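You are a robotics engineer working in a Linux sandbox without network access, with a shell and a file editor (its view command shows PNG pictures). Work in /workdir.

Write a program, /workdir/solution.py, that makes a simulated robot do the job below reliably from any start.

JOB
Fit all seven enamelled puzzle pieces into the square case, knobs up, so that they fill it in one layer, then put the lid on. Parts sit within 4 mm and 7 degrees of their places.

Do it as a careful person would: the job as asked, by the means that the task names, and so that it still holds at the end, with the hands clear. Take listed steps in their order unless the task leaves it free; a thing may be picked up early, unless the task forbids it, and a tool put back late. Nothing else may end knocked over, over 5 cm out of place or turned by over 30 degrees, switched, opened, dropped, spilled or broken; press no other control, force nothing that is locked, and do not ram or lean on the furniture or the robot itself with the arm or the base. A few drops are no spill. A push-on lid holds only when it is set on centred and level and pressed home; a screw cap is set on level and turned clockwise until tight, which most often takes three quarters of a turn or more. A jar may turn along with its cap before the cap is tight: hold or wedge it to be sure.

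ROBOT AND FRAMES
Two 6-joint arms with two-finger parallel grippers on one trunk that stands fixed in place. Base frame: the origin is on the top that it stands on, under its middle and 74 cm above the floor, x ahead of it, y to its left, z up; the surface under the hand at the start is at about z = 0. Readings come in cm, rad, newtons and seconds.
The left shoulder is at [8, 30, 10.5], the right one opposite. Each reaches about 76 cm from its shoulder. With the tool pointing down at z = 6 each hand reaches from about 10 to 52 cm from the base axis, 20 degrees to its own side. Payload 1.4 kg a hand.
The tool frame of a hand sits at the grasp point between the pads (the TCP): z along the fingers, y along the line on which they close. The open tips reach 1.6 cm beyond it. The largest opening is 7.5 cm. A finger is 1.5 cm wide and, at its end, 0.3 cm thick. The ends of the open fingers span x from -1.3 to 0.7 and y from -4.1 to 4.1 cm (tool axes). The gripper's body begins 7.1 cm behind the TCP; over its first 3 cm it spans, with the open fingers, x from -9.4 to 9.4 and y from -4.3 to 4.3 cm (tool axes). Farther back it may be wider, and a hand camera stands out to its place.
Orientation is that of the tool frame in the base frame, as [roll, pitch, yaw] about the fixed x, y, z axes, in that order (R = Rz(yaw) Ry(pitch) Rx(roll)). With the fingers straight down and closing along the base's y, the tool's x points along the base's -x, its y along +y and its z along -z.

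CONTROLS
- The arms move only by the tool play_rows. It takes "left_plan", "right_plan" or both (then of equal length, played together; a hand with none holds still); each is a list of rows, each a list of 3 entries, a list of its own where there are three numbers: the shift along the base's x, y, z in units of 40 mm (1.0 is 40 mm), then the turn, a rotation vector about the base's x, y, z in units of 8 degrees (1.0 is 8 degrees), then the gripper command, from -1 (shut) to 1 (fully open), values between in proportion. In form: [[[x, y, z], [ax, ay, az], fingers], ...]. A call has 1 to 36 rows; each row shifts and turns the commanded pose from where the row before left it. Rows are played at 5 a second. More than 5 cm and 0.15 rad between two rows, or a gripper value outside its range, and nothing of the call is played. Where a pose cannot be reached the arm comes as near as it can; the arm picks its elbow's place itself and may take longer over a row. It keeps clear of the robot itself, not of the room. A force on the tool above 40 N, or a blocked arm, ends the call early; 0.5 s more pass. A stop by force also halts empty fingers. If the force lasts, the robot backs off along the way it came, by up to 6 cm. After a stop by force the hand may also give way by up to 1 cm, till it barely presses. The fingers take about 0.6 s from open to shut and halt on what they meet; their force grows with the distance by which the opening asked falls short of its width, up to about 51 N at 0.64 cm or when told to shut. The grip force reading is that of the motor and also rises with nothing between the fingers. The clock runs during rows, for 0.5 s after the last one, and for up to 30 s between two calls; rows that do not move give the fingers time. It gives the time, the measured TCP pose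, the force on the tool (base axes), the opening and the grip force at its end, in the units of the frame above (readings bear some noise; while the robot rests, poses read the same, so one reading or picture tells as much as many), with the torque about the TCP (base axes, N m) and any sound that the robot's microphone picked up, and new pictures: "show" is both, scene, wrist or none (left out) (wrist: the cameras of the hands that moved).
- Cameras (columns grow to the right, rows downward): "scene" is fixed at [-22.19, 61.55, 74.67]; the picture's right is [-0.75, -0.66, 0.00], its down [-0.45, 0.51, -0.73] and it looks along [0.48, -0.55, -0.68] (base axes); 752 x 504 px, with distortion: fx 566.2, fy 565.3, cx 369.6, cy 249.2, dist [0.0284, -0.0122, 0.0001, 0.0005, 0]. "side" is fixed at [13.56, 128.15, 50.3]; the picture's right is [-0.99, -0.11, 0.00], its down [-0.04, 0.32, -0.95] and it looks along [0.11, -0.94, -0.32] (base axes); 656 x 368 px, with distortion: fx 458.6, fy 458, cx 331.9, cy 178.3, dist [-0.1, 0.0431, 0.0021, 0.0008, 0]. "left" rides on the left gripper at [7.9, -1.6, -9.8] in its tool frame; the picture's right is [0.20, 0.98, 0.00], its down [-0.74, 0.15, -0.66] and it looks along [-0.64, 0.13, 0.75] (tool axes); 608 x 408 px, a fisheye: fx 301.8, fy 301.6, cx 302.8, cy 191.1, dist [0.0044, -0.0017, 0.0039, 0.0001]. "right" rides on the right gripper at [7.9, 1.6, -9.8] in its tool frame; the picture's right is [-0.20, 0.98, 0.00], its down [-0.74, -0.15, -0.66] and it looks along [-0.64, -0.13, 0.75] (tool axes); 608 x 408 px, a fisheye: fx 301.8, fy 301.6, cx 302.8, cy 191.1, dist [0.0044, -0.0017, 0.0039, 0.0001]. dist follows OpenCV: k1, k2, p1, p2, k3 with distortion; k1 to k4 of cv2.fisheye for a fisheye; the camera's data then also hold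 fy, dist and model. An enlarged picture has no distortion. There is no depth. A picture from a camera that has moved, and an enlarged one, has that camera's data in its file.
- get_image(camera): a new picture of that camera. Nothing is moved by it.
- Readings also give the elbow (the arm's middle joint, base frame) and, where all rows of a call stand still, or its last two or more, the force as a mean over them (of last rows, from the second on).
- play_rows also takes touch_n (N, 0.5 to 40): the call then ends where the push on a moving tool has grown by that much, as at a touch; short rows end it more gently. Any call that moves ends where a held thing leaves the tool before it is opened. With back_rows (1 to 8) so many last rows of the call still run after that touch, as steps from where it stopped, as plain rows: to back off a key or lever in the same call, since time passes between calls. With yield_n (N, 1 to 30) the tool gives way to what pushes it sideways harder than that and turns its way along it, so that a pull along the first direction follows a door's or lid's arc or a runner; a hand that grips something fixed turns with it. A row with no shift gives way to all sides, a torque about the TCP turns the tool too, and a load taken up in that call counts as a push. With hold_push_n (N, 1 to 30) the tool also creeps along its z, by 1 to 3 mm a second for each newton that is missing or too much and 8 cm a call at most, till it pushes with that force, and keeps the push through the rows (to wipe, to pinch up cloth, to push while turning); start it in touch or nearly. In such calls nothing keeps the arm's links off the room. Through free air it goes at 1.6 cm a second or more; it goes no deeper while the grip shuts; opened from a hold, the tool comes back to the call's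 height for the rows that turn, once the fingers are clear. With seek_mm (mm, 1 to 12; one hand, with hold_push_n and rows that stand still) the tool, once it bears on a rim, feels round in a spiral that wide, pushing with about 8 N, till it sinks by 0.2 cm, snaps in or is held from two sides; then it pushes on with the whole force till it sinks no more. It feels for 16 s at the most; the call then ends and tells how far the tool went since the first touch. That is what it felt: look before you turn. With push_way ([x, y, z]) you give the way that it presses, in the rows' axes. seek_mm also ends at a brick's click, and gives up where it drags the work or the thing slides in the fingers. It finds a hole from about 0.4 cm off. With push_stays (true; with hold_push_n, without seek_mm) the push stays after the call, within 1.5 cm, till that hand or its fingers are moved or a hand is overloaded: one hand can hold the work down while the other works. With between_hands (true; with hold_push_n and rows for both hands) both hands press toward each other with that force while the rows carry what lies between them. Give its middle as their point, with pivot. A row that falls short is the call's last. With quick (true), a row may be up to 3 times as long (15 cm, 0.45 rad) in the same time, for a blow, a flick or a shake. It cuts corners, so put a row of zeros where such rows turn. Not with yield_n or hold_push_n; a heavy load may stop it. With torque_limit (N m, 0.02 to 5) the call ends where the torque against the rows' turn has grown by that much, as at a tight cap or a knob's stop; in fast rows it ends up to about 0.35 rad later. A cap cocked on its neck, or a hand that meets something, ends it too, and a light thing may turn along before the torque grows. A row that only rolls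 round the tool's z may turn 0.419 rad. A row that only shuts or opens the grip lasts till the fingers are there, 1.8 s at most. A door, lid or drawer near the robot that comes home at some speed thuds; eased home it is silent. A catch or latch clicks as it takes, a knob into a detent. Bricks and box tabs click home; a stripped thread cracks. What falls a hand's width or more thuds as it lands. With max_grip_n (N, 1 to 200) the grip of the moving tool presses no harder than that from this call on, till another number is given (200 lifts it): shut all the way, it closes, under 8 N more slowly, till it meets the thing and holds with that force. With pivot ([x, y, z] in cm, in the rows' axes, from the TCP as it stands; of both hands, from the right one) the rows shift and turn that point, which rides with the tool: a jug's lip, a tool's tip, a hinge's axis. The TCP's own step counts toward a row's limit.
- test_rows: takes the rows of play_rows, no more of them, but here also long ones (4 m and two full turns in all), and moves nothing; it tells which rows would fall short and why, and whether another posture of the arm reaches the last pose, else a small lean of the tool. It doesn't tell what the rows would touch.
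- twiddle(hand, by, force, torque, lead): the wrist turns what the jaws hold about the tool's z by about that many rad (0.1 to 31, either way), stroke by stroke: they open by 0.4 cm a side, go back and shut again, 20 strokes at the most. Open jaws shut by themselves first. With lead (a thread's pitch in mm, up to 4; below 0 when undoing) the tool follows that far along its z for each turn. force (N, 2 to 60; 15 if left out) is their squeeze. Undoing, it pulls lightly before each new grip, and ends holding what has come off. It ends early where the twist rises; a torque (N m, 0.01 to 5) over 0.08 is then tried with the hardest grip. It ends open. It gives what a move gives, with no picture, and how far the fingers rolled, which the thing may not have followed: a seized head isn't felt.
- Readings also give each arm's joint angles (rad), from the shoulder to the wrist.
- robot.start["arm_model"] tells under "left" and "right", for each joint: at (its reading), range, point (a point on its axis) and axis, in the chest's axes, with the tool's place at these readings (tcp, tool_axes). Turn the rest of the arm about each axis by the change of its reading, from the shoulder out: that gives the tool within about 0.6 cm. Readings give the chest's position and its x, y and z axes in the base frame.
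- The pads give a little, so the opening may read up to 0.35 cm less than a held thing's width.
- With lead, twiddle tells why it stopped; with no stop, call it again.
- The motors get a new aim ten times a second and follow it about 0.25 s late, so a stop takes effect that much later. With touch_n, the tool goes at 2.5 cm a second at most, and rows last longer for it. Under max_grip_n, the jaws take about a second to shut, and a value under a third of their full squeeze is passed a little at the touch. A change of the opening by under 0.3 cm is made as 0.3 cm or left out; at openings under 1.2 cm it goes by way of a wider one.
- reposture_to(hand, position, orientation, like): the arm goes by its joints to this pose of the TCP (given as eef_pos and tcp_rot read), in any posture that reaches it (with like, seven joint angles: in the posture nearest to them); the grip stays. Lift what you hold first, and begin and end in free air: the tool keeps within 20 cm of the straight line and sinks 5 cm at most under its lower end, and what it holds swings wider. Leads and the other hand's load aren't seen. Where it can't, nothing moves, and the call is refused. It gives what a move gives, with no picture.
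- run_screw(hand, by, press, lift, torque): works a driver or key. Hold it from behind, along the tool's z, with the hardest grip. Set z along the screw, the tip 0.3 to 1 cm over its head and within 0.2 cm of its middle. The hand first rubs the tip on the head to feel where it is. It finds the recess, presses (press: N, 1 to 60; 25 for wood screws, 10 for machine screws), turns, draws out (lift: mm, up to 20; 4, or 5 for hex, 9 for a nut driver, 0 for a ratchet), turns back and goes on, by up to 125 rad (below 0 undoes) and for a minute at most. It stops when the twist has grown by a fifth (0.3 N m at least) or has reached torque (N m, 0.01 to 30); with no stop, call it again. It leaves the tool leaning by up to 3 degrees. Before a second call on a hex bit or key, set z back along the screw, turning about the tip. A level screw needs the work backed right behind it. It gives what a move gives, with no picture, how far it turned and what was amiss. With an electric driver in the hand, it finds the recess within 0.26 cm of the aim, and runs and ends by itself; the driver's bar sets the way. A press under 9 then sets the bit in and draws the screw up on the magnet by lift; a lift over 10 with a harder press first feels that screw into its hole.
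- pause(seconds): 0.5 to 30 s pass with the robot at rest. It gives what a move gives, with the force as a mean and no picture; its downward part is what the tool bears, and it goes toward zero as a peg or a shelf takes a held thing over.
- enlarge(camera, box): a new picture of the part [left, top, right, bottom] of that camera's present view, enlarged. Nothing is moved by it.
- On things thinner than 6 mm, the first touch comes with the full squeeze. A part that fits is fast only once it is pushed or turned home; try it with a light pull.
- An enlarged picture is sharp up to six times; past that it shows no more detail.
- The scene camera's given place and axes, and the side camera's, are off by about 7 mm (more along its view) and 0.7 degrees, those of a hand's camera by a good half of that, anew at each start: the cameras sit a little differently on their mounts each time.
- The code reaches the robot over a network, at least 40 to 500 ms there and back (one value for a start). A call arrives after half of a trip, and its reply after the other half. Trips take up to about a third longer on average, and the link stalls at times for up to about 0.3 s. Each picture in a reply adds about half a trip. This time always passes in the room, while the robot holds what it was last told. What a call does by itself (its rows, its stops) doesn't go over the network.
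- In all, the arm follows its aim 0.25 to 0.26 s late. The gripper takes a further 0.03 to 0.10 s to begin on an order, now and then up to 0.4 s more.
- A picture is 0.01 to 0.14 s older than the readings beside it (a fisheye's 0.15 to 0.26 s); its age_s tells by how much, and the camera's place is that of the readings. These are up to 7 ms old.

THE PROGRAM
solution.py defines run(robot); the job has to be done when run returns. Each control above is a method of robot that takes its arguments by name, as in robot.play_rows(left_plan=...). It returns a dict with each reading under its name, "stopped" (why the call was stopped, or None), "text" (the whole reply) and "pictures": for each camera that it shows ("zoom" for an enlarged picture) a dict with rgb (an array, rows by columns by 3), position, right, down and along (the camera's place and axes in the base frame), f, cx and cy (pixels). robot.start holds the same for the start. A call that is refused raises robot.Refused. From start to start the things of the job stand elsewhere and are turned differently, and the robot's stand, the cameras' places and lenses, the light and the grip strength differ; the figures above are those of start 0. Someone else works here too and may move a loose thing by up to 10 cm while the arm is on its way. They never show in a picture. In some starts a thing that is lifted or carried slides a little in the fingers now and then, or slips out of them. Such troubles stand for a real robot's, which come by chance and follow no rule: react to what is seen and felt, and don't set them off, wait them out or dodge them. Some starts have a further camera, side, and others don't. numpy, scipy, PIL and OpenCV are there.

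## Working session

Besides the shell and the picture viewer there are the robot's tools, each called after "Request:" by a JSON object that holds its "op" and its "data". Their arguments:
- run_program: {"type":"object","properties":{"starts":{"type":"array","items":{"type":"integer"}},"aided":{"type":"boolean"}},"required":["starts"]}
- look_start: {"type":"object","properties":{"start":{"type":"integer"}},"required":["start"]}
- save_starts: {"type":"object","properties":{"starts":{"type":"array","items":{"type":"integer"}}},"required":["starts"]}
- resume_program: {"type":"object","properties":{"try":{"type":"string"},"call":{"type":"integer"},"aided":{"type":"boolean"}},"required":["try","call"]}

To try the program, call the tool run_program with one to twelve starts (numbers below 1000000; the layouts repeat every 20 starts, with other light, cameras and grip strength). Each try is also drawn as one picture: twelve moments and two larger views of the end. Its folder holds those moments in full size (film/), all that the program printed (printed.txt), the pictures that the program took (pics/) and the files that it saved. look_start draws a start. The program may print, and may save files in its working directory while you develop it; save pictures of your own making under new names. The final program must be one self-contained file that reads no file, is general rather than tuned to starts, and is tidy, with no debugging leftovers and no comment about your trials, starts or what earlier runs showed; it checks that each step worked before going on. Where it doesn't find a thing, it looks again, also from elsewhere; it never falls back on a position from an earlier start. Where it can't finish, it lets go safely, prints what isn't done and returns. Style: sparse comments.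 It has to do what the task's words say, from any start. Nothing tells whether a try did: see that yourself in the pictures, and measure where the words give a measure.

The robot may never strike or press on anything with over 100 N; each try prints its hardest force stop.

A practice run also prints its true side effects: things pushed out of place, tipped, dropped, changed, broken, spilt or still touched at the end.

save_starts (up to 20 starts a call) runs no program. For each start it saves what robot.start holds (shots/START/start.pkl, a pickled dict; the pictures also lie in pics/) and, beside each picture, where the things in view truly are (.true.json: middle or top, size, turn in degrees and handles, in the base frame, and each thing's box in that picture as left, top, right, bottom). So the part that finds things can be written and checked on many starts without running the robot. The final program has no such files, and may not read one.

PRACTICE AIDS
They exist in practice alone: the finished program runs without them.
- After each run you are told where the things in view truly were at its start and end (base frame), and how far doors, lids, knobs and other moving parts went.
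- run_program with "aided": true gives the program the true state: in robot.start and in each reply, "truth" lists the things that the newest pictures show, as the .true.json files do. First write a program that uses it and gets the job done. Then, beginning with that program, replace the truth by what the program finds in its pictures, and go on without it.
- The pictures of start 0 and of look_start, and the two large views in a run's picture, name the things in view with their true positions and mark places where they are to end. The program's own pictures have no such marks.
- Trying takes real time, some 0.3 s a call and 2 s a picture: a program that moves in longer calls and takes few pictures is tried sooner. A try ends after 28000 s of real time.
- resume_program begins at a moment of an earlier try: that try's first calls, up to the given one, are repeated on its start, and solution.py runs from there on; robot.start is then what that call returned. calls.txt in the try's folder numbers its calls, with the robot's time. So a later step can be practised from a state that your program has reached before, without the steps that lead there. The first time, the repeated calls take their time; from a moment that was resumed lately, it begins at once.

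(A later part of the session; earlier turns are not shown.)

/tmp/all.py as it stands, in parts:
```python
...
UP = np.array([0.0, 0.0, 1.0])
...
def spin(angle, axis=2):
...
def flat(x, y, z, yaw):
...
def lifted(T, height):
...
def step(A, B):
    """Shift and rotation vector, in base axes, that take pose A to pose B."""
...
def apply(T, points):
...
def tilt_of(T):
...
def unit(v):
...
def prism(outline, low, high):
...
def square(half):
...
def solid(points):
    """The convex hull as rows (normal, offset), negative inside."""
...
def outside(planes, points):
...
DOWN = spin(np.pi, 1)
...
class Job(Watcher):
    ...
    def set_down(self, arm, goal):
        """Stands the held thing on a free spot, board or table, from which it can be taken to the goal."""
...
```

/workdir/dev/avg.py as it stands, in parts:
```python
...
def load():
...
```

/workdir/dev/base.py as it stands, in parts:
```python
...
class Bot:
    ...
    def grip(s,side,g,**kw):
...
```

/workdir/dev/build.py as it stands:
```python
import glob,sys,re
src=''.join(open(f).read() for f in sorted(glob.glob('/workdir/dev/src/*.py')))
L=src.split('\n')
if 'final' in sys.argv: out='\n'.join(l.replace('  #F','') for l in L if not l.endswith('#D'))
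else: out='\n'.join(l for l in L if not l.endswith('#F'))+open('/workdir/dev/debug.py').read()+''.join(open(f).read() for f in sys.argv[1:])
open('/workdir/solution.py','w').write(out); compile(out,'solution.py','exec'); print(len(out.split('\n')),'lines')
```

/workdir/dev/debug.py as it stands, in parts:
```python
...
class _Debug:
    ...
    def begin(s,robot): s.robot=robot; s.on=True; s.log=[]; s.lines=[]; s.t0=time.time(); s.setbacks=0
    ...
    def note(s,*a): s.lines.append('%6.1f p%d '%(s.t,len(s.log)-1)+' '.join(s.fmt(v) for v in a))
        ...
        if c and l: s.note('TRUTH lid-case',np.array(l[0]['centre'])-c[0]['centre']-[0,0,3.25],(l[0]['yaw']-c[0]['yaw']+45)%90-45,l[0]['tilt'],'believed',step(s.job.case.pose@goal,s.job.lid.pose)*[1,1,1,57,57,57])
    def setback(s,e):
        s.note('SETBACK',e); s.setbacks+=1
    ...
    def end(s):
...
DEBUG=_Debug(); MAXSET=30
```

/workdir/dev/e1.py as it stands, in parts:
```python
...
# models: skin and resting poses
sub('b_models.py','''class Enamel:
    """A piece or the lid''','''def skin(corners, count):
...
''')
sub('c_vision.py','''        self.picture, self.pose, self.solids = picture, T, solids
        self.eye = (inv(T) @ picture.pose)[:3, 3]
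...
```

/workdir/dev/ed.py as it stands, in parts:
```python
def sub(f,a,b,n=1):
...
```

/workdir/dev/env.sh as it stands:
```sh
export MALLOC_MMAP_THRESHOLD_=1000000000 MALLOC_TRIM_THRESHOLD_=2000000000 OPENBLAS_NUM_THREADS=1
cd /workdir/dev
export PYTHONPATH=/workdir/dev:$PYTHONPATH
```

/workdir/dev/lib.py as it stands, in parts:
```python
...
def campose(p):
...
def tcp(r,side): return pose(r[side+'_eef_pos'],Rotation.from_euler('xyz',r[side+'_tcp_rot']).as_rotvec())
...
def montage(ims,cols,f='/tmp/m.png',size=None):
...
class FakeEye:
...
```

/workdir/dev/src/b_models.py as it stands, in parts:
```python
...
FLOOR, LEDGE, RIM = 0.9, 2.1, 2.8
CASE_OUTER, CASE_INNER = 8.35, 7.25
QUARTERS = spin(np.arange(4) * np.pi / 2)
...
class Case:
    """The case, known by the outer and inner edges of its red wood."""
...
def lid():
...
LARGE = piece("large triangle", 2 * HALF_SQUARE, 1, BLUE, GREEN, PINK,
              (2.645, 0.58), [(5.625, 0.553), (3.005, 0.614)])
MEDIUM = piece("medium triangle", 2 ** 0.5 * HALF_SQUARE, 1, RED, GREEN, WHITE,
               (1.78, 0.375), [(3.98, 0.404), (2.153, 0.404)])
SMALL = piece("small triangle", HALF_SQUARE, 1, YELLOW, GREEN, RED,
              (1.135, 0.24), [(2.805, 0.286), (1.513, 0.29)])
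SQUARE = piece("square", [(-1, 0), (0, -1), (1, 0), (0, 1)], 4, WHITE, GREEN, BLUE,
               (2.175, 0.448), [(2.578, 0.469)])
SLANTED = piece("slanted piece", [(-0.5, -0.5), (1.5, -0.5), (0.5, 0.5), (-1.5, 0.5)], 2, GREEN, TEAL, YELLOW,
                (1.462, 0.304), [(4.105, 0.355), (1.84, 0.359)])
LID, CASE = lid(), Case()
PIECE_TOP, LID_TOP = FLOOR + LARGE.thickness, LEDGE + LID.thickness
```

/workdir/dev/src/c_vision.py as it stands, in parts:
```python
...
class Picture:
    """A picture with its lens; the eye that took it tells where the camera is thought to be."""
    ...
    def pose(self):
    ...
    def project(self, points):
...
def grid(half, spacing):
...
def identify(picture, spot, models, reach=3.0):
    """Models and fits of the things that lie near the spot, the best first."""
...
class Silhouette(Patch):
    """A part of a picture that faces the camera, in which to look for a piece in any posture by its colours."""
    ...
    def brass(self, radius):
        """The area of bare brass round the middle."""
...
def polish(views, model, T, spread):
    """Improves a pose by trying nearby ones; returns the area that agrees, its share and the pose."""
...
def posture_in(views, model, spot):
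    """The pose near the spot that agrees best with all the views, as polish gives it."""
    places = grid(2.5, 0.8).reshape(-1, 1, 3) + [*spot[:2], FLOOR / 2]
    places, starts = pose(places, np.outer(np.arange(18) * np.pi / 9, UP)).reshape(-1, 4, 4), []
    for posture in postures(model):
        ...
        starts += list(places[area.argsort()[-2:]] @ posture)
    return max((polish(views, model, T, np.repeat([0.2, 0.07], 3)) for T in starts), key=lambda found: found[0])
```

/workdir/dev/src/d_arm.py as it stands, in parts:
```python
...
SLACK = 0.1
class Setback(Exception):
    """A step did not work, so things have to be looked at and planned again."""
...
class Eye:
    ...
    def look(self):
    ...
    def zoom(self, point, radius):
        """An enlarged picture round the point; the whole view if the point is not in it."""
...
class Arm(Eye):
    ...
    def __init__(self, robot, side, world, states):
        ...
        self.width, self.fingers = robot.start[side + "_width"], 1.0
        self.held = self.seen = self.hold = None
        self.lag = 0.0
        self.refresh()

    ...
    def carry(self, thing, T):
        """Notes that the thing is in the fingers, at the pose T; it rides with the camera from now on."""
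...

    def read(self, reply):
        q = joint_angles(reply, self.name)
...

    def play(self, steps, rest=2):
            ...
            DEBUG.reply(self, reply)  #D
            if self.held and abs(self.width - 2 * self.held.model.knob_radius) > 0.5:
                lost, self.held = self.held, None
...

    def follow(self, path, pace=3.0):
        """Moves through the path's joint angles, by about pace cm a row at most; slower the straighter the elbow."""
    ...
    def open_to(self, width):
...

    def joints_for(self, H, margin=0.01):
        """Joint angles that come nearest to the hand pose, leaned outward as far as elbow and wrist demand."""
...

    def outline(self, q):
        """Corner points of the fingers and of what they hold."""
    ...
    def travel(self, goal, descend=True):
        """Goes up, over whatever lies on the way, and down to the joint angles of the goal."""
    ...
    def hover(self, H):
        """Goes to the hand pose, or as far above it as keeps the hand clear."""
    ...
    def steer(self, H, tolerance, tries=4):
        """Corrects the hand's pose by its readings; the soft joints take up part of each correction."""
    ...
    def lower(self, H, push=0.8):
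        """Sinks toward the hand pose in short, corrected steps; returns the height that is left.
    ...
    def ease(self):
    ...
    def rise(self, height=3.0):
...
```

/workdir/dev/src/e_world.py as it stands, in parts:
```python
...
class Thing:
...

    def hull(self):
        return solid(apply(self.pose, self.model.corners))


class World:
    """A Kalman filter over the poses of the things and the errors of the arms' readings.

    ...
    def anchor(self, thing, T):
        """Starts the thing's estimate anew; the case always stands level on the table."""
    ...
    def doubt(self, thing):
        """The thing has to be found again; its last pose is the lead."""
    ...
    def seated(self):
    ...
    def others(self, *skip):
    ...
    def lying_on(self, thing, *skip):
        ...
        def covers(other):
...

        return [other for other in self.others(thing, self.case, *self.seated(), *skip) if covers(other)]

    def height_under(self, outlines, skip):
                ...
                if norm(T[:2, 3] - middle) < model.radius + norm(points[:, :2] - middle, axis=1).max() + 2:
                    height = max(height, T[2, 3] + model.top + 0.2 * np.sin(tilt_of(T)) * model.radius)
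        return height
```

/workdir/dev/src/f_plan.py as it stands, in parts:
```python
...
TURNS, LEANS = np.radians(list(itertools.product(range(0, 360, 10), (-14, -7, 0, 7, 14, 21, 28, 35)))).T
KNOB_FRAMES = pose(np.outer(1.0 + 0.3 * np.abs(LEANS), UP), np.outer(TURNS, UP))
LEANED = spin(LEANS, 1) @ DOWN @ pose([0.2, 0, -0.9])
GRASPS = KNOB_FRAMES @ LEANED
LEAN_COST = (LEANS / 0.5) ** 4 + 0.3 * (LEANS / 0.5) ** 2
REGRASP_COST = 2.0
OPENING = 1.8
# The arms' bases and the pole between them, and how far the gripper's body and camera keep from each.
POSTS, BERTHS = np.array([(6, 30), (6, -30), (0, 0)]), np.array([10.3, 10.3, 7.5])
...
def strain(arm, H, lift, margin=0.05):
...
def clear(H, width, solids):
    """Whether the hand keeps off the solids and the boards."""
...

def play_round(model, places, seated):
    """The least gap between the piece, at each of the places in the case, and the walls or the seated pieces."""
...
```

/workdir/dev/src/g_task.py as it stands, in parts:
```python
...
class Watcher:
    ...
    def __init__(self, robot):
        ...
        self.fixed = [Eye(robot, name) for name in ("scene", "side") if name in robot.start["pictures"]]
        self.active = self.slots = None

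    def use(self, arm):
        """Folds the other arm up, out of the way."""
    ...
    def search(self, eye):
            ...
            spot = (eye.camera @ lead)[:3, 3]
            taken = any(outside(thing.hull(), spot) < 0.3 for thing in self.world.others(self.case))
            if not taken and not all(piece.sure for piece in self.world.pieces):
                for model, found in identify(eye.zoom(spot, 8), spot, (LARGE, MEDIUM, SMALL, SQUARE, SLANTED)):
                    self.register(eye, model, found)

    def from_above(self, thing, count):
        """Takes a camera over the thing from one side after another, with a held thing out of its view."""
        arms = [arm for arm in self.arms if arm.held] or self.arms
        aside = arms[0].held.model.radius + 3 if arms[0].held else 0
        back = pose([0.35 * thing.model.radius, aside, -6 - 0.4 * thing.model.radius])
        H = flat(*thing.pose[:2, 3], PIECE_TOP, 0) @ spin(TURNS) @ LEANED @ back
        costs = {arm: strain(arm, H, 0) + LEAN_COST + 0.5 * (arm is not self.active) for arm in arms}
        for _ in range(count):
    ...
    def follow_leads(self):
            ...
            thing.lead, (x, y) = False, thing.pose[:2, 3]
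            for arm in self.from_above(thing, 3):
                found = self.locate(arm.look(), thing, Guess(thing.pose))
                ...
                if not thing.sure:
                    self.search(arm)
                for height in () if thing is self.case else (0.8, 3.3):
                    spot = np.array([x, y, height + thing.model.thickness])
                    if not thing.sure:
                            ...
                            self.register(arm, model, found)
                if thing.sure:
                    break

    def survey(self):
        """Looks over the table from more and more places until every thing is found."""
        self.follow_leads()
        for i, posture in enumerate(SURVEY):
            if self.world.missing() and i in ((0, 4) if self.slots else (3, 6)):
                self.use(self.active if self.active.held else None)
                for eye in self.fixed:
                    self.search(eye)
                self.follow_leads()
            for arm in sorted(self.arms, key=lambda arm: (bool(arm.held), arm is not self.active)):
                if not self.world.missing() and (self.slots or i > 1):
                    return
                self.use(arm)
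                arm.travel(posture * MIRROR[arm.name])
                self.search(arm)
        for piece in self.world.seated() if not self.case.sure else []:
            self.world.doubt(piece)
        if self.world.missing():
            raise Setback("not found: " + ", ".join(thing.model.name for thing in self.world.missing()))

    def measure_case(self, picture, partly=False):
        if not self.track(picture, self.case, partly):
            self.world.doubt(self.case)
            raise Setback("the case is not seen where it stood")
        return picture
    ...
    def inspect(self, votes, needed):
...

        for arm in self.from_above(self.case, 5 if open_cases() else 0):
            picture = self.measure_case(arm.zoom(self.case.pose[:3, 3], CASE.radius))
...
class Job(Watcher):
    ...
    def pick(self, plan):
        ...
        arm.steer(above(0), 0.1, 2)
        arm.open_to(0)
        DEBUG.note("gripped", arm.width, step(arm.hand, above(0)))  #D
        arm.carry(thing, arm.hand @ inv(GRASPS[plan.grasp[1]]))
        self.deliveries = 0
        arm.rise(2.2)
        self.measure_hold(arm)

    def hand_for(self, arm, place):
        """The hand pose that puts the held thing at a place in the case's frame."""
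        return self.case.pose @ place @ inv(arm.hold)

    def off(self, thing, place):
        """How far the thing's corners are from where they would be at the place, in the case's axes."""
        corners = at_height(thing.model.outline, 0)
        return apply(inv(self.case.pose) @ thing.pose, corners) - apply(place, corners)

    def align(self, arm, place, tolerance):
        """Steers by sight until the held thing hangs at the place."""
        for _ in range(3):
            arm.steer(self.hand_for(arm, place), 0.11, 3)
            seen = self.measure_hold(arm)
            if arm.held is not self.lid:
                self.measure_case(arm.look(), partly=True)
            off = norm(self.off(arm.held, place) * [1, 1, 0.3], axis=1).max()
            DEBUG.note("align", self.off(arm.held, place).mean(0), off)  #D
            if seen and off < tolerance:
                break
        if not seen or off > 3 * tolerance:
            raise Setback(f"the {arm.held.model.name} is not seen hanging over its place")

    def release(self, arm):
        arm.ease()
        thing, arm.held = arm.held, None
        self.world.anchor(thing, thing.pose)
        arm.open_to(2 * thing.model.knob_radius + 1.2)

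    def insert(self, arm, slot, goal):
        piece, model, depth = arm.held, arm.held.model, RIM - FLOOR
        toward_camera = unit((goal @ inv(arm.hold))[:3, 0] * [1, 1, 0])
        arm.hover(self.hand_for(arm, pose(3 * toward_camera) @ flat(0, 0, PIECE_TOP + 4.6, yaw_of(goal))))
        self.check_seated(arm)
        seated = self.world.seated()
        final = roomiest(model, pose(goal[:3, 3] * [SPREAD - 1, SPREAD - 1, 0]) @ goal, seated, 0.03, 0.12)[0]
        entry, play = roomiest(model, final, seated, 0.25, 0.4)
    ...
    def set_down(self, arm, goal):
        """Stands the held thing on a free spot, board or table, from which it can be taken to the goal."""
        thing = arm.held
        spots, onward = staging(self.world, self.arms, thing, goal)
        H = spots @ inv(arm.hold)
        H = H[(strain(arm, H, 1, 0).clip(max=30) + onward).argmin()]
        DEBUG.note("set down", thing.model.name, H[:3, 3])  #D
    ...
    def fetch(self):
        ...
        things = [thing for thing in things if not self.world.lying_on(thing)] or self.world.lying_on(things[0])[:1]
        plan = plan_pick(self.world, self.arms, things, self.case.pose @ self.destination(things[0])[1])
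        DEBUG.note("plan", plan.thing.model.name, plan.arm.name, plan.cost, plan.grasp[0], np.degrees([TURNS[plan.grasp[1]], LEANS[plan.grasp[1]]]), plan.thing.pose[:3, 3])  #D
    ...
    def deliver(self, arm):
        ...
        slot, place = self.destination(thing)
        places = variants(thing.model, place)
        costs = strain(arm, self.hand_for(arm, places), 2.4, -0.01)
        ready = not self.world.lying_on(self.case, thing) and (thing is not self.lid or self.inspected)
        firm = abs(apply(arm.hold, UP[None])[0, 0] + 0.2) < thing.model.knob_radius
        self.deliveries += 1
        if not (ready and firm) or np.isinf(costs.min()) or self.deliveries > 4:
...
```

View /tmp/m.png

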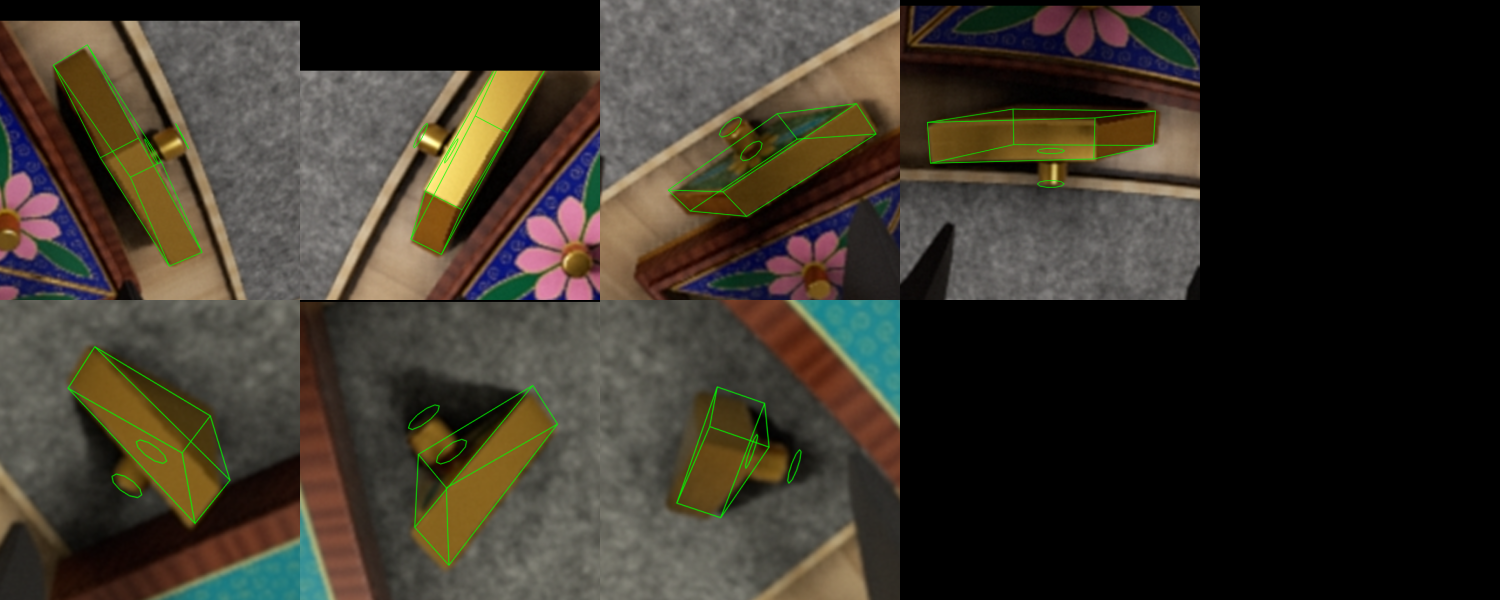

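```bash
. /workdir/dev/env.sh; cat > t_body.py <<'E'
from lib import *
ims=[]
for s in (0,3):
  st=pickle.load(open(f'/workdir/shots/{s}/start.pkl','rb'))
  for cam in ('scene','side','left'):
    if cam not in st['pictures']: continue
    d=st['pictures'][cam]; p=Picture(d,FakeEye(campose(d))); H=tcp(st,'left')
    k=5 if cam!='left' else 1
    im=cv2.resize((255*(d['rgb']/255.)**0.55).astype(np.uint8),None,fx=k,fy=k,interpolation=cv2.INTER_CUBIC)
    def box(P,col):
        uv=(p.project(apply(H,P))*k).astype(int); n=len(P)//2
        for i in range(n):
            for a,b in ((i,(i+1)%n),(n+i,n+(i+1)%n),(i,n+i)): cv2.line(im,tuple(uv[a].tolist()),tuple(uv[b].tolist()),col,1,cv2.LINE_AA)
    box(prism(square(1)*[9.4,4.3],-10.1,-7.1),(0,255,0)); box(prism(square(1)*[4.3,9.4],-10.1,-7.1),(255,0,0))
    if cam!='left':
        c=(p.project(apply(H,np.array([[0,0,-8.]])))[0]*k).astype(int); im=np.pad(im,((400,400),(400,400),(0,0)))[c[1]+400-380:c[1]+400+380,c[0]+400-380:c[0]+400+380]
    ims.append(im)
montage(ims[:3],3,size=(520,520))
E
python t_body.py
```

```text
(no output)
```

View /tmp/m.png

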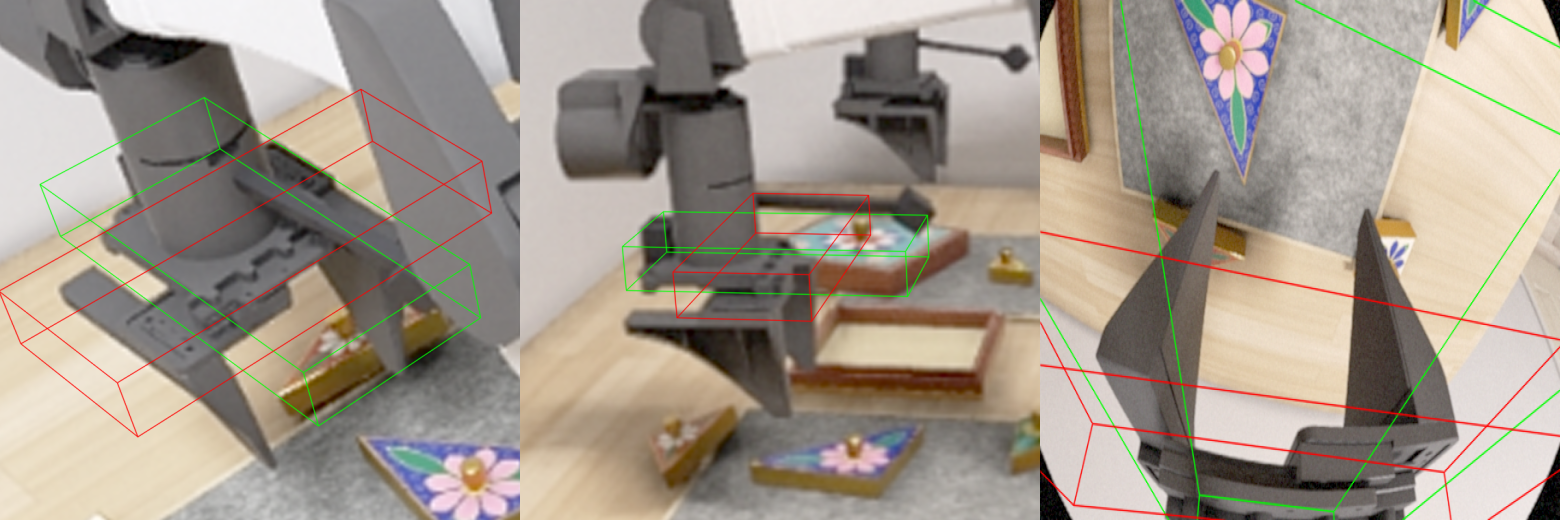

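```bash
. /workdir/dev/env.sh; cat > e2.py <<'E'
from ed import *
sub('b_models.py','LID, CASE = lid(), Case()\n','PIECES = LARGE, MEDIUM, SMALL, SQUARE, SLANTED\nLID, CASE = lid(), Case()\n')
sub('c_vision.py','''    places = grid(2.5, 0.8).reshape(-1, 1, 3) + [*spot[:2], FLOOR / 2]
''','''    places = grid(0.5 * model.radius + 1.2, 0.2 * model.radius).reshape(-1, 1, 3) + [*spot[:2], FLOOR / 2]
''')
sub('c_vision.py','''    return max((polish(views, model, T, np.repeat([0.2, 0.07], 3)) for T in starts), key=lambda found: found[0])
''','''    spread = np.repeat([0.05 * model.radius, 0.07], 3)
    return max((polish(views, model, T, spread) for T in starts), key=lambda found: found[0])
''')
# arm: width of the hold
sub('d_arm.py','''        self.held = self.seen = self.hold = None
''','''        self.held = self.seen = self.hold = self.held_width = None
''')
sub('d_arm.py','''abs(self.width - 2 * self.held.model.knob_radius) > 0.5:''','''abs(self.width - self.held_width) > 0.5:''')
sub('d_arm.py','''    def joints_for(self, H, margin=0.01):''','''    def grip(self, thing, grasp, width):
        """Shuts the fingers on a thing that is so wide where the grasp, a hand pose in its frame, takes it."""
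        self.open_to(0)
        DEBUG.note("gripped", self.width)  #D
        self.held_width = width
        self.carry(thing, self.hand @ inv(grasp))
        self.rise(2.2)

    def joints_for(self, H, margin=0.01):''')
sub('e_world.py','''    def hull(self):
        return solid(apply(self.pose, self.model.corners))
''','''    def hull(self):
        return solid(apply(self.pose, self.model.corners))

    def tumbled(self):
        return tilt_of(self.pose) > 0.8
''')
sub('e_world.py','''        return [other for other in self.others(thing, self.case, *self.seated(), *skip) if covers(other)]
''','''        loose = [] if thing.tumbled() else self.others(thing, self.case, *self.seated(), *skip)
        return [other for other in loose if covers(other)]
''')
sub('e_world.py','''                    height = max(height, T[2, 3] + model.top + 0.2 * np.sin(tilt_of(T)) * model.radius)
''','''                    height = max(height, T[2, 3] + model.top, apply(T, model.corners)[:, 2].max())
''')
sub('f_plan.py','''def play_round(model, places, seated):''','''def plan_face_grasp(world, arms, piece):
    """Arm, hand pose in the piece's frame, roll and opening that put a finger on either face of a tumbled piece."""
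    model, rolls, solids = piece.model, np.arange(-2, 3) * 0.25, world.solids()
    points = grid(model.radius, 0.1 * model.radius).reshape(-1, 1, 1, 3) - UP * model.thickness / 2
    turns = spin(np.arange(24) * np.pi / 12)[:, None] @ spin(np.array([-1, 1]) * np.pi / 2, 0)
    pads = (pose(points) @ turns).reshape(-1, 4, 4)
    inside, from_pad = -outside(model.footprint, pads[:, :3, 3]), inv(pads)
    usable = (inside > 0.3) & (from_pad[:, [0, 2], 3].max(1) > 1.6) & (apply(from_pad, model.corners)[..., 2].min(1) > -3)
    H = piece.pose @ pads[usable, None] @ spin(rolls, 0) @ PAD
    cost = 3 * (1 - inside[usable, None]).clip(0) + (rolls / 0.35) ** 2 + 3 * (1 + H[..., 2, 2])
    cost = np.array([[cost + strain(arm, H, 2) + extra for extra in (0, 1)] for arm in arms])
    for a, narrow, i, j in zip(*np.unravel_index(cost.argsort(None)[:(cost < 8).sum()], cost.shape)):
        opening = FACE_OPENING - 1.2 * narrow
        if clear(H[i, j], opening, solids):
            DEBUG.note("face grasp", arms[a].name, cost[a, narrow, i, j], inside[usable][i], rolls[j], opening, H[i, j, :3, 2], H[i, j, :3, 3])  #D
            return arms[a], pads[usable][i], rolls[j], opening
    world.doubt(piece)
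    raise Setback(f"no arm can take the tumbled {model.name}")


def play_round(model, places, seated):''')
sub('f_plan.py','''LEANED = spin(LEANS, 1) @ DOWN @ pose([0.2, 0, -0.9])
''','''PAD = pose([0.2, 0, -0.9])
LEANED = spin(LEANS, 1) @ DOWN @ PAD
''')
sub('f_plan.py','''OPENING = 1.8
''','''OPENING, FACE_OPENING = 1.8, 4.4
''')
sub('g_task.py','''        self.active = self.slots = None
''','''        self.active = self.slots = None
        self.glints = []
''')
sub('g_task.py','''            taken = any(outside(thing.hull(), spot) < 0.3 for thing in self.world.others(self.case))
            if not taken and not all(piece.sure for piece in self.world.pieces):
                for model, found in identify(eye.zoom(spot, 8), spot, (LARGE, MEDIUM, SMALL, SQUARE, SLANTED)):
                    self.register(eye, model, found)

    def from_above(self, thing, count):
        """Takes a camera over the thing from one side after another, with a held thing out of its view."""
        arms = [arm for arm in self.arms if arm.held] or self.arms
        aside = arms[0].held.model.radius + 3 if arms[0].held else 0
        back = pose([0.35 * thing.model.radius, aside, -6 - 0.4 * thing.model.radius])
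        H = flat(*thing.pose[:2, 3], PIECE_TOP, 0) @ spin(TURNS) @ LEANED @ back
''','''            if self.unexplained(spot):
                close = eye.zoom(spot, 8)
                for model, found in identify(close, spot, PIECES):
                    self.register(eye, model, found)
                self.glints.append((Silhouette(close, spot, self.world.solids()).brass(2.5), spot))

    def unexplained(self, spot):
        """Whether a missing piece could lie at the spot."""
        taken = any(outside(thing.hull(), spot) < 0.3 for thing in self.world.others(self.case))
        return not taken and not all(piece.sure for piece in self.world.pieces)

    def from_above(self, spot, radius, count, slant=0):
        """Takes a camera over the spot from one side after another, with a held thing out of its view."""
        arms = [arm for arm in self.arms if arm.held] or self.arms
        aside = arms[0].held.model.radius + 3 if arms[0].held else 0
        back = pose([0.35 * radius + slant, aside, -6 - 0.4 * radius])
        H = flat(*spot[:2], PIECE_TOP, 0) @ spin(TURNS) @ LEANED @ back
''')
sub('g_task.py','''            for arm in self.from_above(thing, 3):''','''            for arm in self.from_above((x, y), thing.model.radius, 3):''')
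sub('g_task.py','''self.from_above(self.case, 5 if open_cases() else 0):''','''self.from_above(self.case.pose[:3, 3], CASE.radius, 5 if open_cases() else 0):''')
sub('g_task.py','''                if thing.sure:
                    break

    def survey(self):
        """Looks over the table from more and more places until every thing is found."""
        self.follow_leads()
''','''                if thing.sure:
                    break
        self.follow_glints()

    def follow_glints(self):
        """Looks from all sides at bare brass, which may be a piece that has tumbled."""
        glints, self.glints, visited = sorted(self.glints, key=lambda glint: -glint[0]), [], []
        for area, spot in glints:
            DEBUG.note("glint", area, spot, self.unexplained(spot))  #D
            if area < 2 or not self.unexplained(spot) or any(norm(spot - other) < 4 for other in visited):
                continue
            visited.append(spot)
            views = [Silhouette(arm.look(), spot, self.world.solids()) for arm in self.from_above(spot, 6, 4, 6)]
            if len(views) > 1:
                fits = {piece: posture_in(views, piece.model, spot) for piece in self.world.pieces if not piece.sure}
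                piece = max(fits, key=lambda piece: fits[piece][0])
                _, share, T = fits[piece]
                DEBUG.note("posture", piece.model.name, len(views), fits[piece][0], share, T[:3, 3], T[:3, 2], "low", apply(T, piece.model.corners)[:, 2].min(), "box", apply(T, np.r_[(piece.model.outline.min(0) + piece.model.outline.max(0)) / 2, -0.1][None]))  #D
                DEBUG.true_at(T)  #D
                if share > 0.3 and self.unexplained(T[:3, 3]):
                    self.world.anchor(piece, T)

    def survey(self):
        """Looks over the table from more and more places until every thing is found."""
        self.glints = []
        self.follow_leads()
''')
sub('g_task.py','''                self.search(arm)
        for piece in self.world.seated() if not self.case.sure else []:''','''                self.search(arm)
        self.follow_glints()
        for piece in self.world.seated() if not self.case.sure else []:''')
sub('g_task.py','''        arm.open_to(0)
        DEBUG.note("gripped", arm.width, step(arm.hand, above(0)))  #D
        arm.carry(thing, arm.hand @ inv(GRASPS[plan.grasp[1]]))
        self.deliveries = 0
        arm.rise(2.2)
        self.measure_hold(arm)
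''','''        self.deliveries = 0
        arm.grip(thing, GRASPS[plan.grasp[1]], 2 * model.knob_radius)
        self.measure_hold(arm)

    def pick_tumbled(self, piece):
        """Takes a piece that lies on its edge or upside down by its two faces."""
        arm, pad, roll, opening = plan_face_grasp(self.world, self.arms, piece)

        def short_of(distance):
            return piece.pose @ pad @ spin(roll, 0) @ PAD @ pose(-distance * UP)

        self.use(arm)
        arm.fingers = opening / 3.75 - 1
        arm.travel(arm.joints_for(short_of(5), SLACK))
        view = Silhouette(arm.look(), piece.pose[:3, 3], self.world.solids(piece))
        _, share, T = polish([view], piece.model, piece.pose, (0.1, 0.1, 0, 0, 0, 0.01))
        DEBUG.note("again", share, step(piece.pose, T))  #D
        if share < 0.2:
            self.world.doubt(piece)
            raise Setback(f"the tumbled {piece.model.name} is not seen where it lay")
        piece.pose = T
        arm.steer(short_of(3.5), 0.2, 3)
        for distance in (2.2, 1.2, 0.5, 0):
            arm.steer(short_of(distance), 0, 1)
        arm.steer(short_of(0), 0.15, 1)
        arm.grip(piece, pad @ PAD, piece.model.thickness)

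    def lay_flat(self, arm, goal):
        """Rests the low edge of a piece held by its faces on a free spot, leaning well back, and lets it down."""
        piece, model = arm.held, arm.held.model
        spots, onward = staging(self.world, self.arms, piece, goal)
        H = variants(model, spots[:, None]).reshape(-1, 4, 4) @ inv(arm.hold) @ spin(0.7 * np.sign(arm.hold[1, 2]), 0)
        H = lifted(H, FLOOR + 0.6 - apply(H[0] @ arm.hold, model.corners)[:, 2].min())
        away = pose(-3.5 * unit(H[:, :3, 2] * [1, 1, 0]) + 0.3 * UP)
        cost = strain(arm, H, 5, SLACK) + strain(arm, away @ H, 5) + onward.repeat(model.symmetry)
        solids = self.world.solids(piece)
        cost += [10 * (not clear(T, FACE_OPENING, solids)) for T in away @ H]
        best = cost.argmin()
        DEBUG.note("lay flat", cost[best], H[best, :3, 3], H[best, :3, 2])  #D
        arm.hover(lifted(H[best], 4))
        arm.steer(H[best], 0.3, 2)
        arm.lower(lifted(H[best], -2.2), 0.4)
        arm.ease()
        arm.held = None
        self.world.doubt(piece)
        arm.open_to(FACE_OPENING)
        arm.follow([arm.joints_for(away[best] @ arm.hand)], pace=0.7)
        piece.pose = spots[best // model.symmetry]
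        arm.rise(5)
''')
sub('g_task.py','''        plan = plan_pick(self.world''','''        if things[0].tumbled():
            return self.pick_tumbled(things[0])
        things = [thing for thing in things if not thing.tumbled()]
        plan = plan_pick(self.world''')
sub('g_task.py','''        places = variants(thing.model, place)
        costs = strain(arm, self.hand_for(arm, places), 2.4, -0.01)''','''        places = variants(thing.model, place)
        costs = strain(arm, self.hand_for(arm, places), 2.4, -0.01)''')
sub('g_task.py','''        """Stands the held thing on a free spot, board or table, from which it can be taken to the goal."""
        thing = arm.held
''','''        """Stands the held thing on a free spot, board or table, from which it can be taken to the goal."""
        thing = arm.held
        if arm.by_faces():
            return self.lay_flat(arm, goal)
''')
sub('g_task.py','''        firm = abs(apply(arm.hold, UP[None])[0, 0] + 0.2) < thing.model.knob_radius
''','''        firm = not arm.by_faces() and abs(apply(arm.hold, UP[None])[0, 0] + 0.2) < thing.model.knob_radius
''')
sub('d_arm.py','''    def read(self, reply):''','''    def by_faces(self):
        return abs(self.hold[1, 2]) > 0.7

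    def read(self, reply):''')
E
python e2.py; python - <<'E'
s=open('/workdir/dev/debug.py').read()
s=s.replace("    def setback(s,e):","""    def true_at(s,T):
        tr=s.robot.get_image(camera='scene').get('truth') if 'truth' in s.robot.start else None
        if not tr: return
        t=min([t for t in tr if 'triangle' in t['name'] or 'block' in t['name']],key=lambda t:norm(np.array(t['centre'])-T[:3,3]))
        s.note('TRUE',t['name'],t['centre'],'tilt',t['tilt'],t['foot_top_z'])
    def setback(s,e):""")
open('/workdir/dev/debug.py','w').write(s)
E
cat > probe6.py <<'E'

def run(robot):
    robot.start['pictures']={c:robot.get_image(camera=c)['pictures'][c] for c in ('left','right','scene')}
    DEBUG.begin(robot); job=Job(robot); DEBUG.job=job
    try: job.work()
    finally: DEBUG.end()
E
python build.py; grep -n -E "^[0-9]+ 37[5-9]\.|^[0-9]+ 38[0-9]\." /workdir/runs/036_start30[13]/calls.txt
```

```text
1803 lines
/workdir/runs/036_start301/calls.txt:231:231 376.3 s play_rows
/workdir/runs/036_start301/calls.txt:232:232 380.4 s play_rows
/workdir/runs/036_start301/calls.txt:233:233 380.6 s get_image
/workdir/runs/036_start301/calls.txt:234:234 381.1 s get_image
/workdir/runs/036_start301/calls.txt:235:235 381.6 s enlarge
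/workdir/runs/036_start301/calls.txt:236:236 383.2 s enlarge
/workdir/runs/036_start301/calls.txt:237:237 383.9 s enlarge
/workdir/runs/036_start301/calls.txt:238:238 389.2 s play_rows
/workdir/runs/036_start301/calls.txt:239:239 389.3 s get_image
/workdir/runs/036_start303/calls.txt:268:268 376.4 s play_rows
/workdir/runs/036_start303/calls.txt:269:269 376.6 s enlarge
/workdir/runs/036_start303/calls.txt:270:270 378.5 s play_rows
/workdir/runs/036_start303/calls.txt:271:271 380.3 s play_rows
/workdir/runs/036_start303/calls.txt:272:272 382.6 s play_rows
/workdir/runs/036_start303/calls.txt:273:273 382.8 s get_image
/workdir/runs/036_start303/calls.txt:274:274 383.3 s get_image
/workdir/runs/036_start303/calls.txt:275:275 383.9 s enlarge
/workdir/runs/036_start303/calls.txt:276:276 385.0 s enlarge
/workdir/runs/036_start303/calls.txt:277:277 386.0 s enlarge
```

```bash
. /workdir/dev/env.sh; cat > probe7.py <<'E'

class Faulty(Job):
    FLIP=0.4; DROPS=1
    def deliver(self, arm):
        thing=arm.held; rng=self.rng
        if thing is not self.lid and not arm.by_faces() and getattr(thing,'drops',0)<self.DROPS:
            thing.drops=getattr(thing,'drops',0)+1
            best=None
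            for _ in range(60):
                on=self.lid if rng.random()<0.75 else self.case
                r=(CASE_OUTER+rng.uniform(0.3,0.4*thing.model.radius)) if on is self.lid else 7.5+rng.uniform(-1.5,1.5)
                p=apply(on.pose@QUARTERS[rng.integers(4)],np.array([[r,rng.uniform(-6,6),0]]))[0]
                H=flat(p[0],p[1],on.pose[2,3]+on.model.top+1.1+1.8,rng.uniform(0,6.28))@inv(arm.hold)
                if strain(arm,H,1)<0.7 and 17<p[0]<48 and abs(p[1])<46: best=H; break
            if best is not None:
                self.use(arm); arm.hover(best)
                DEBUG.note('INJECT drop',thing.model.name,on.model.name,thing.pose[:3,3])
                arm.held=None; self.world.doubt(thing); arm.open_to(4); arm.rise(2)
                DEBUG.true_at(thing.pose)
                return
        if arm.by_faces() and rng.random()<self.FLIP and not getattr(thing,'flipped',0):
            thing.flipped=1; DEBUG.note('INJECT flip',thing.model.name)
            arm.carry(thing,thing.pose@pose([0,0,-1.8],[0,0,0])@spin(np.pi,1))
            self.set_down(arm,self.case.pose); DEBUG.true_at(thing.pose); return
        super().deliver(arm)
def run(robot):
    global MAXSET; MAXSET=45
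    DEBUG.begin(robot); job=Faulty(robot); DEBUG.job=job; job.rng=np.random.default_rng(int(robot.start['left_eef_pos'][0]*1000))
    try: job.work()
    finally: DEBUG.end()
E
python build.py probe7.py; cat > sum2.sh <<'E'
for d in /workdir/runs/$1_*; do echo == $d; grep -E "INJECT|TRUE|SETBACK|posture|face grasp|again|lay flat|TEXT|END" $d/notes.txt | cut -c1-${2:-165}; done
E
```

```text
1833 lines
```

Request:
{"op": "run_program", "data": {"starts": [6,7,8], "aided": true}}

```text
start 6: the program ran to its end; ended at 906 s after 607 calls; force stops 0; side effects: none; picture: runs/038_start6/film.png
truly, at the start (base frame, cm): square case middle [36.8, 4.6, 1.4], turned -165.0 degrees; large triangle middle [42.9, 30.3, 2.6], turned -13.0 degrees; large triangle middle [22.6, 42.1, 2.6], turned 104.0 degrees; medium triangle middle [39.5, 20.4, 2.6], turned -1.0 degrees; square block middle [43.9, 45.6, 2.3], turned 115.0 degrees; slanted block middle [34.1, 45.2, 2.5], turned 77.0 degrees; small triangle middle [24.7, -17.2, 2.6], turned -98.0 degrees; small triangle middle [21.0, -33.7, 2.6], turned 24.0 degrees; enamelled lid middle [43.2, -28.1, 3.5], turned -103.0 degrees; lid board middle [34.5, -24.6, 0.5], turned -98.0 degrees; puzzle board middle [35.7, 30.5, 0.5], turned -91.0 degrees
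truly, at the end (base frame, cm): square case middle [36.8, 4.6, 1.4], turned -165.0 degrees; large triangle middle [35.8, 8.1, 2.6], turned -165.0 degrees; large triangle middle [33.3, 3.6, 2.6], turned -76.0 degrees; medium triangle middle [43.4, 0.6, 2.6], turned -120.0 degrees; square block middle [37.8, 1.0, 2.6], turned 14.0 degrees; slanted block middle [41.7, 7.6, 2.6], turned -76.0 degrees; small triangle middle [34.6, -1.7, 2.6], turned 14.0 degrees; small triangle middle [38.6, 5.1, 2.6], turned 105.0 degrees; enamelled lid middle [36.8, 4.6, 4.7], turned 15.0 degrees
Setback: the slanted piece is not seen where it lay.
Done: all pieces are in the case and the lid is on.
real 547 s, 176 pictures, 1 setbacks

start 7: the program ran to its end; ended at 706 s after 457 calls; force stops 0; side effects: none; picture: runs/038_start7/film.png
truly, at the start (base frame, cm): square case middle [27.8, 20.3, 1.4], turned -95.0 degrees; large triangle middle [26.7, 44.6, 2.6], turned 36.0 degrees; large triangle middle [11.8, 60.8, 2.3], turned -159.0 degrees; medium triangle middle [33.7, 34.6, 2.6], turned -2.0 degrees; square block middle [40.7, 54.5, 2.3], turned 10.0 degrees; slanted block middle [14.2, 37.3, 2.6], turned -88.0 degrees; small triangle middle [20.3, -14.7, 2.6], turned 48.0 degrees; small triangle middle [0.4, -13.5, 1.7], turned 140.0 degrees; enamelled lid middle [36.9, -10.9, 3.5], turned -81.0 degrees; puzzle board middle [25.5, 45.0, 0.5], turned -90.0 degrees; lid board middle [29.6, -11.7, 0.5], turned -81.0 degrees; large petal middle [25.3, 62.5, -33.8], turned 0.0 degrees
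truly, at the end (base frame, cm): square case middle [27.8, 20.3, 1.4], turned -95.0 degrees; large triangle middle [24.2, 20.9, 2.6], turned -94.0 degrees; large triangle middle [27.5, 16.6, 2.6], turned -5.0 degrees; medium triangle middle [33.7, 25.1, 2.6], turned -50.0 degrees; square block middle [40.7, 54.5, 2.3], turned 10.0 degrees; slanted block middle [26.5, 25.9, 2.6], turned 176.0 degrees; small triangle middle [37.4, 9.8, 1.7], turned 70.0 degrees; small triangle middle [11.7, 28.4, 1.7], turned -98.0 degrees; enamelled lid middle [36.9, -10.9, 3.5], turned -81.0 degrees
Setback: the slanted piece is not seen where it lay.
Setback: the slanted piece is not seen where it lay.
Setback: the slanted piece is not seen where it lay.
Setback: the slanted piece is not seen where it lay.
Setback: the small triangle is not in the fingers.
Setback: the left arm was stopped: stopped in row 16 (left hand): the arm was blocked (arm near the robot's body); the commanded pose is now the measured one.
Setback: the right arm was stopped: out of reach.
Setback: the right arm was stopped: out of reach.
Not done: a small triangle is not in its place.
Not done: a small triangle is not in its place.
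Not done: a square is not in its place.
Not done: the lid is not on.
real 467 s, 166 pictures, 8 setbacks

start 8: the program ran to its end; ended at 1148 s after 639 calls; force stops 0; side effects: none; picture: runs/038_start8/film.png
truly, at the start (base frame, cm): square case middle [36.4, 19.2, 1.4], turned 13.0 degrees; large triangle middle [39.5, 51.3, 2.6], turned 101.0 degrees; large triangle middle [23.3, 60.4, 2.3], turned -5.0 degrees; medium triangle middle [44.5, 34.2, 2.6], turned -3.0 degrees; square block middle [50.9, 58.3, 2.5], turned 115.0 degrees; slanted block middle [25.0, 37.1, 2.6], turned -89.0 degrees; small triangle middle [26.7, -12.5, 2.6], turned -163.0 degrees; small triangle middle [9.1, -12.2, 1.7], turned -147.0 degrees; enamelled lid middle [46.9, -13.6, 3.5], turned 153.0 degrees; puzzle board middle [36.4, 44.7, 0.5], turned -91.0 degrees; lid board middle [38.7, -13.0, 0.5], turned -87.0 degrees
truly, at the end (base frame, cm): square case middle [36.4, 19.2, 1.4], turned 13.0 degrees; large triangle middle [40.0, 19.8, 2.6], turned 103.0 degrees; large triangle middle [35.5, 22.8, 2.6], turned -167.0 degrees; medium triangle middle [32.4, 12.6, 2.6], turned 148.0 degrees; square block middle [33.0, 18.4, 2.6], turned 102.0 degrees; slanted block middle [39.5, 14.3, 2.6], turned -167.0 degrees; small triangle middle [30.2, 21.4, 2.6], turned -77.0 degrees; small triangle middle [36.9, 17.3, 2.6], turned 13.0 degrees; enamelled lid middle [36.4, 19.2, 4.7], turned -167.0 degrees
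Setback: the large triangle is not in the fingers.
Setback: the left arm was stopped: out of reach.
Setback: the slanted piece is not in the fingers.
Setback: the slanted piece is not in the fingers.
Setback: the slanted piece is not seen where it lay.
Setback: no arm can take the small triangle.
Setback: the small triangle is not seen where it lay.
Done: all pieces are in the case and the lid is on.
real 650 s, 200 pictures, 7 setbacks
```

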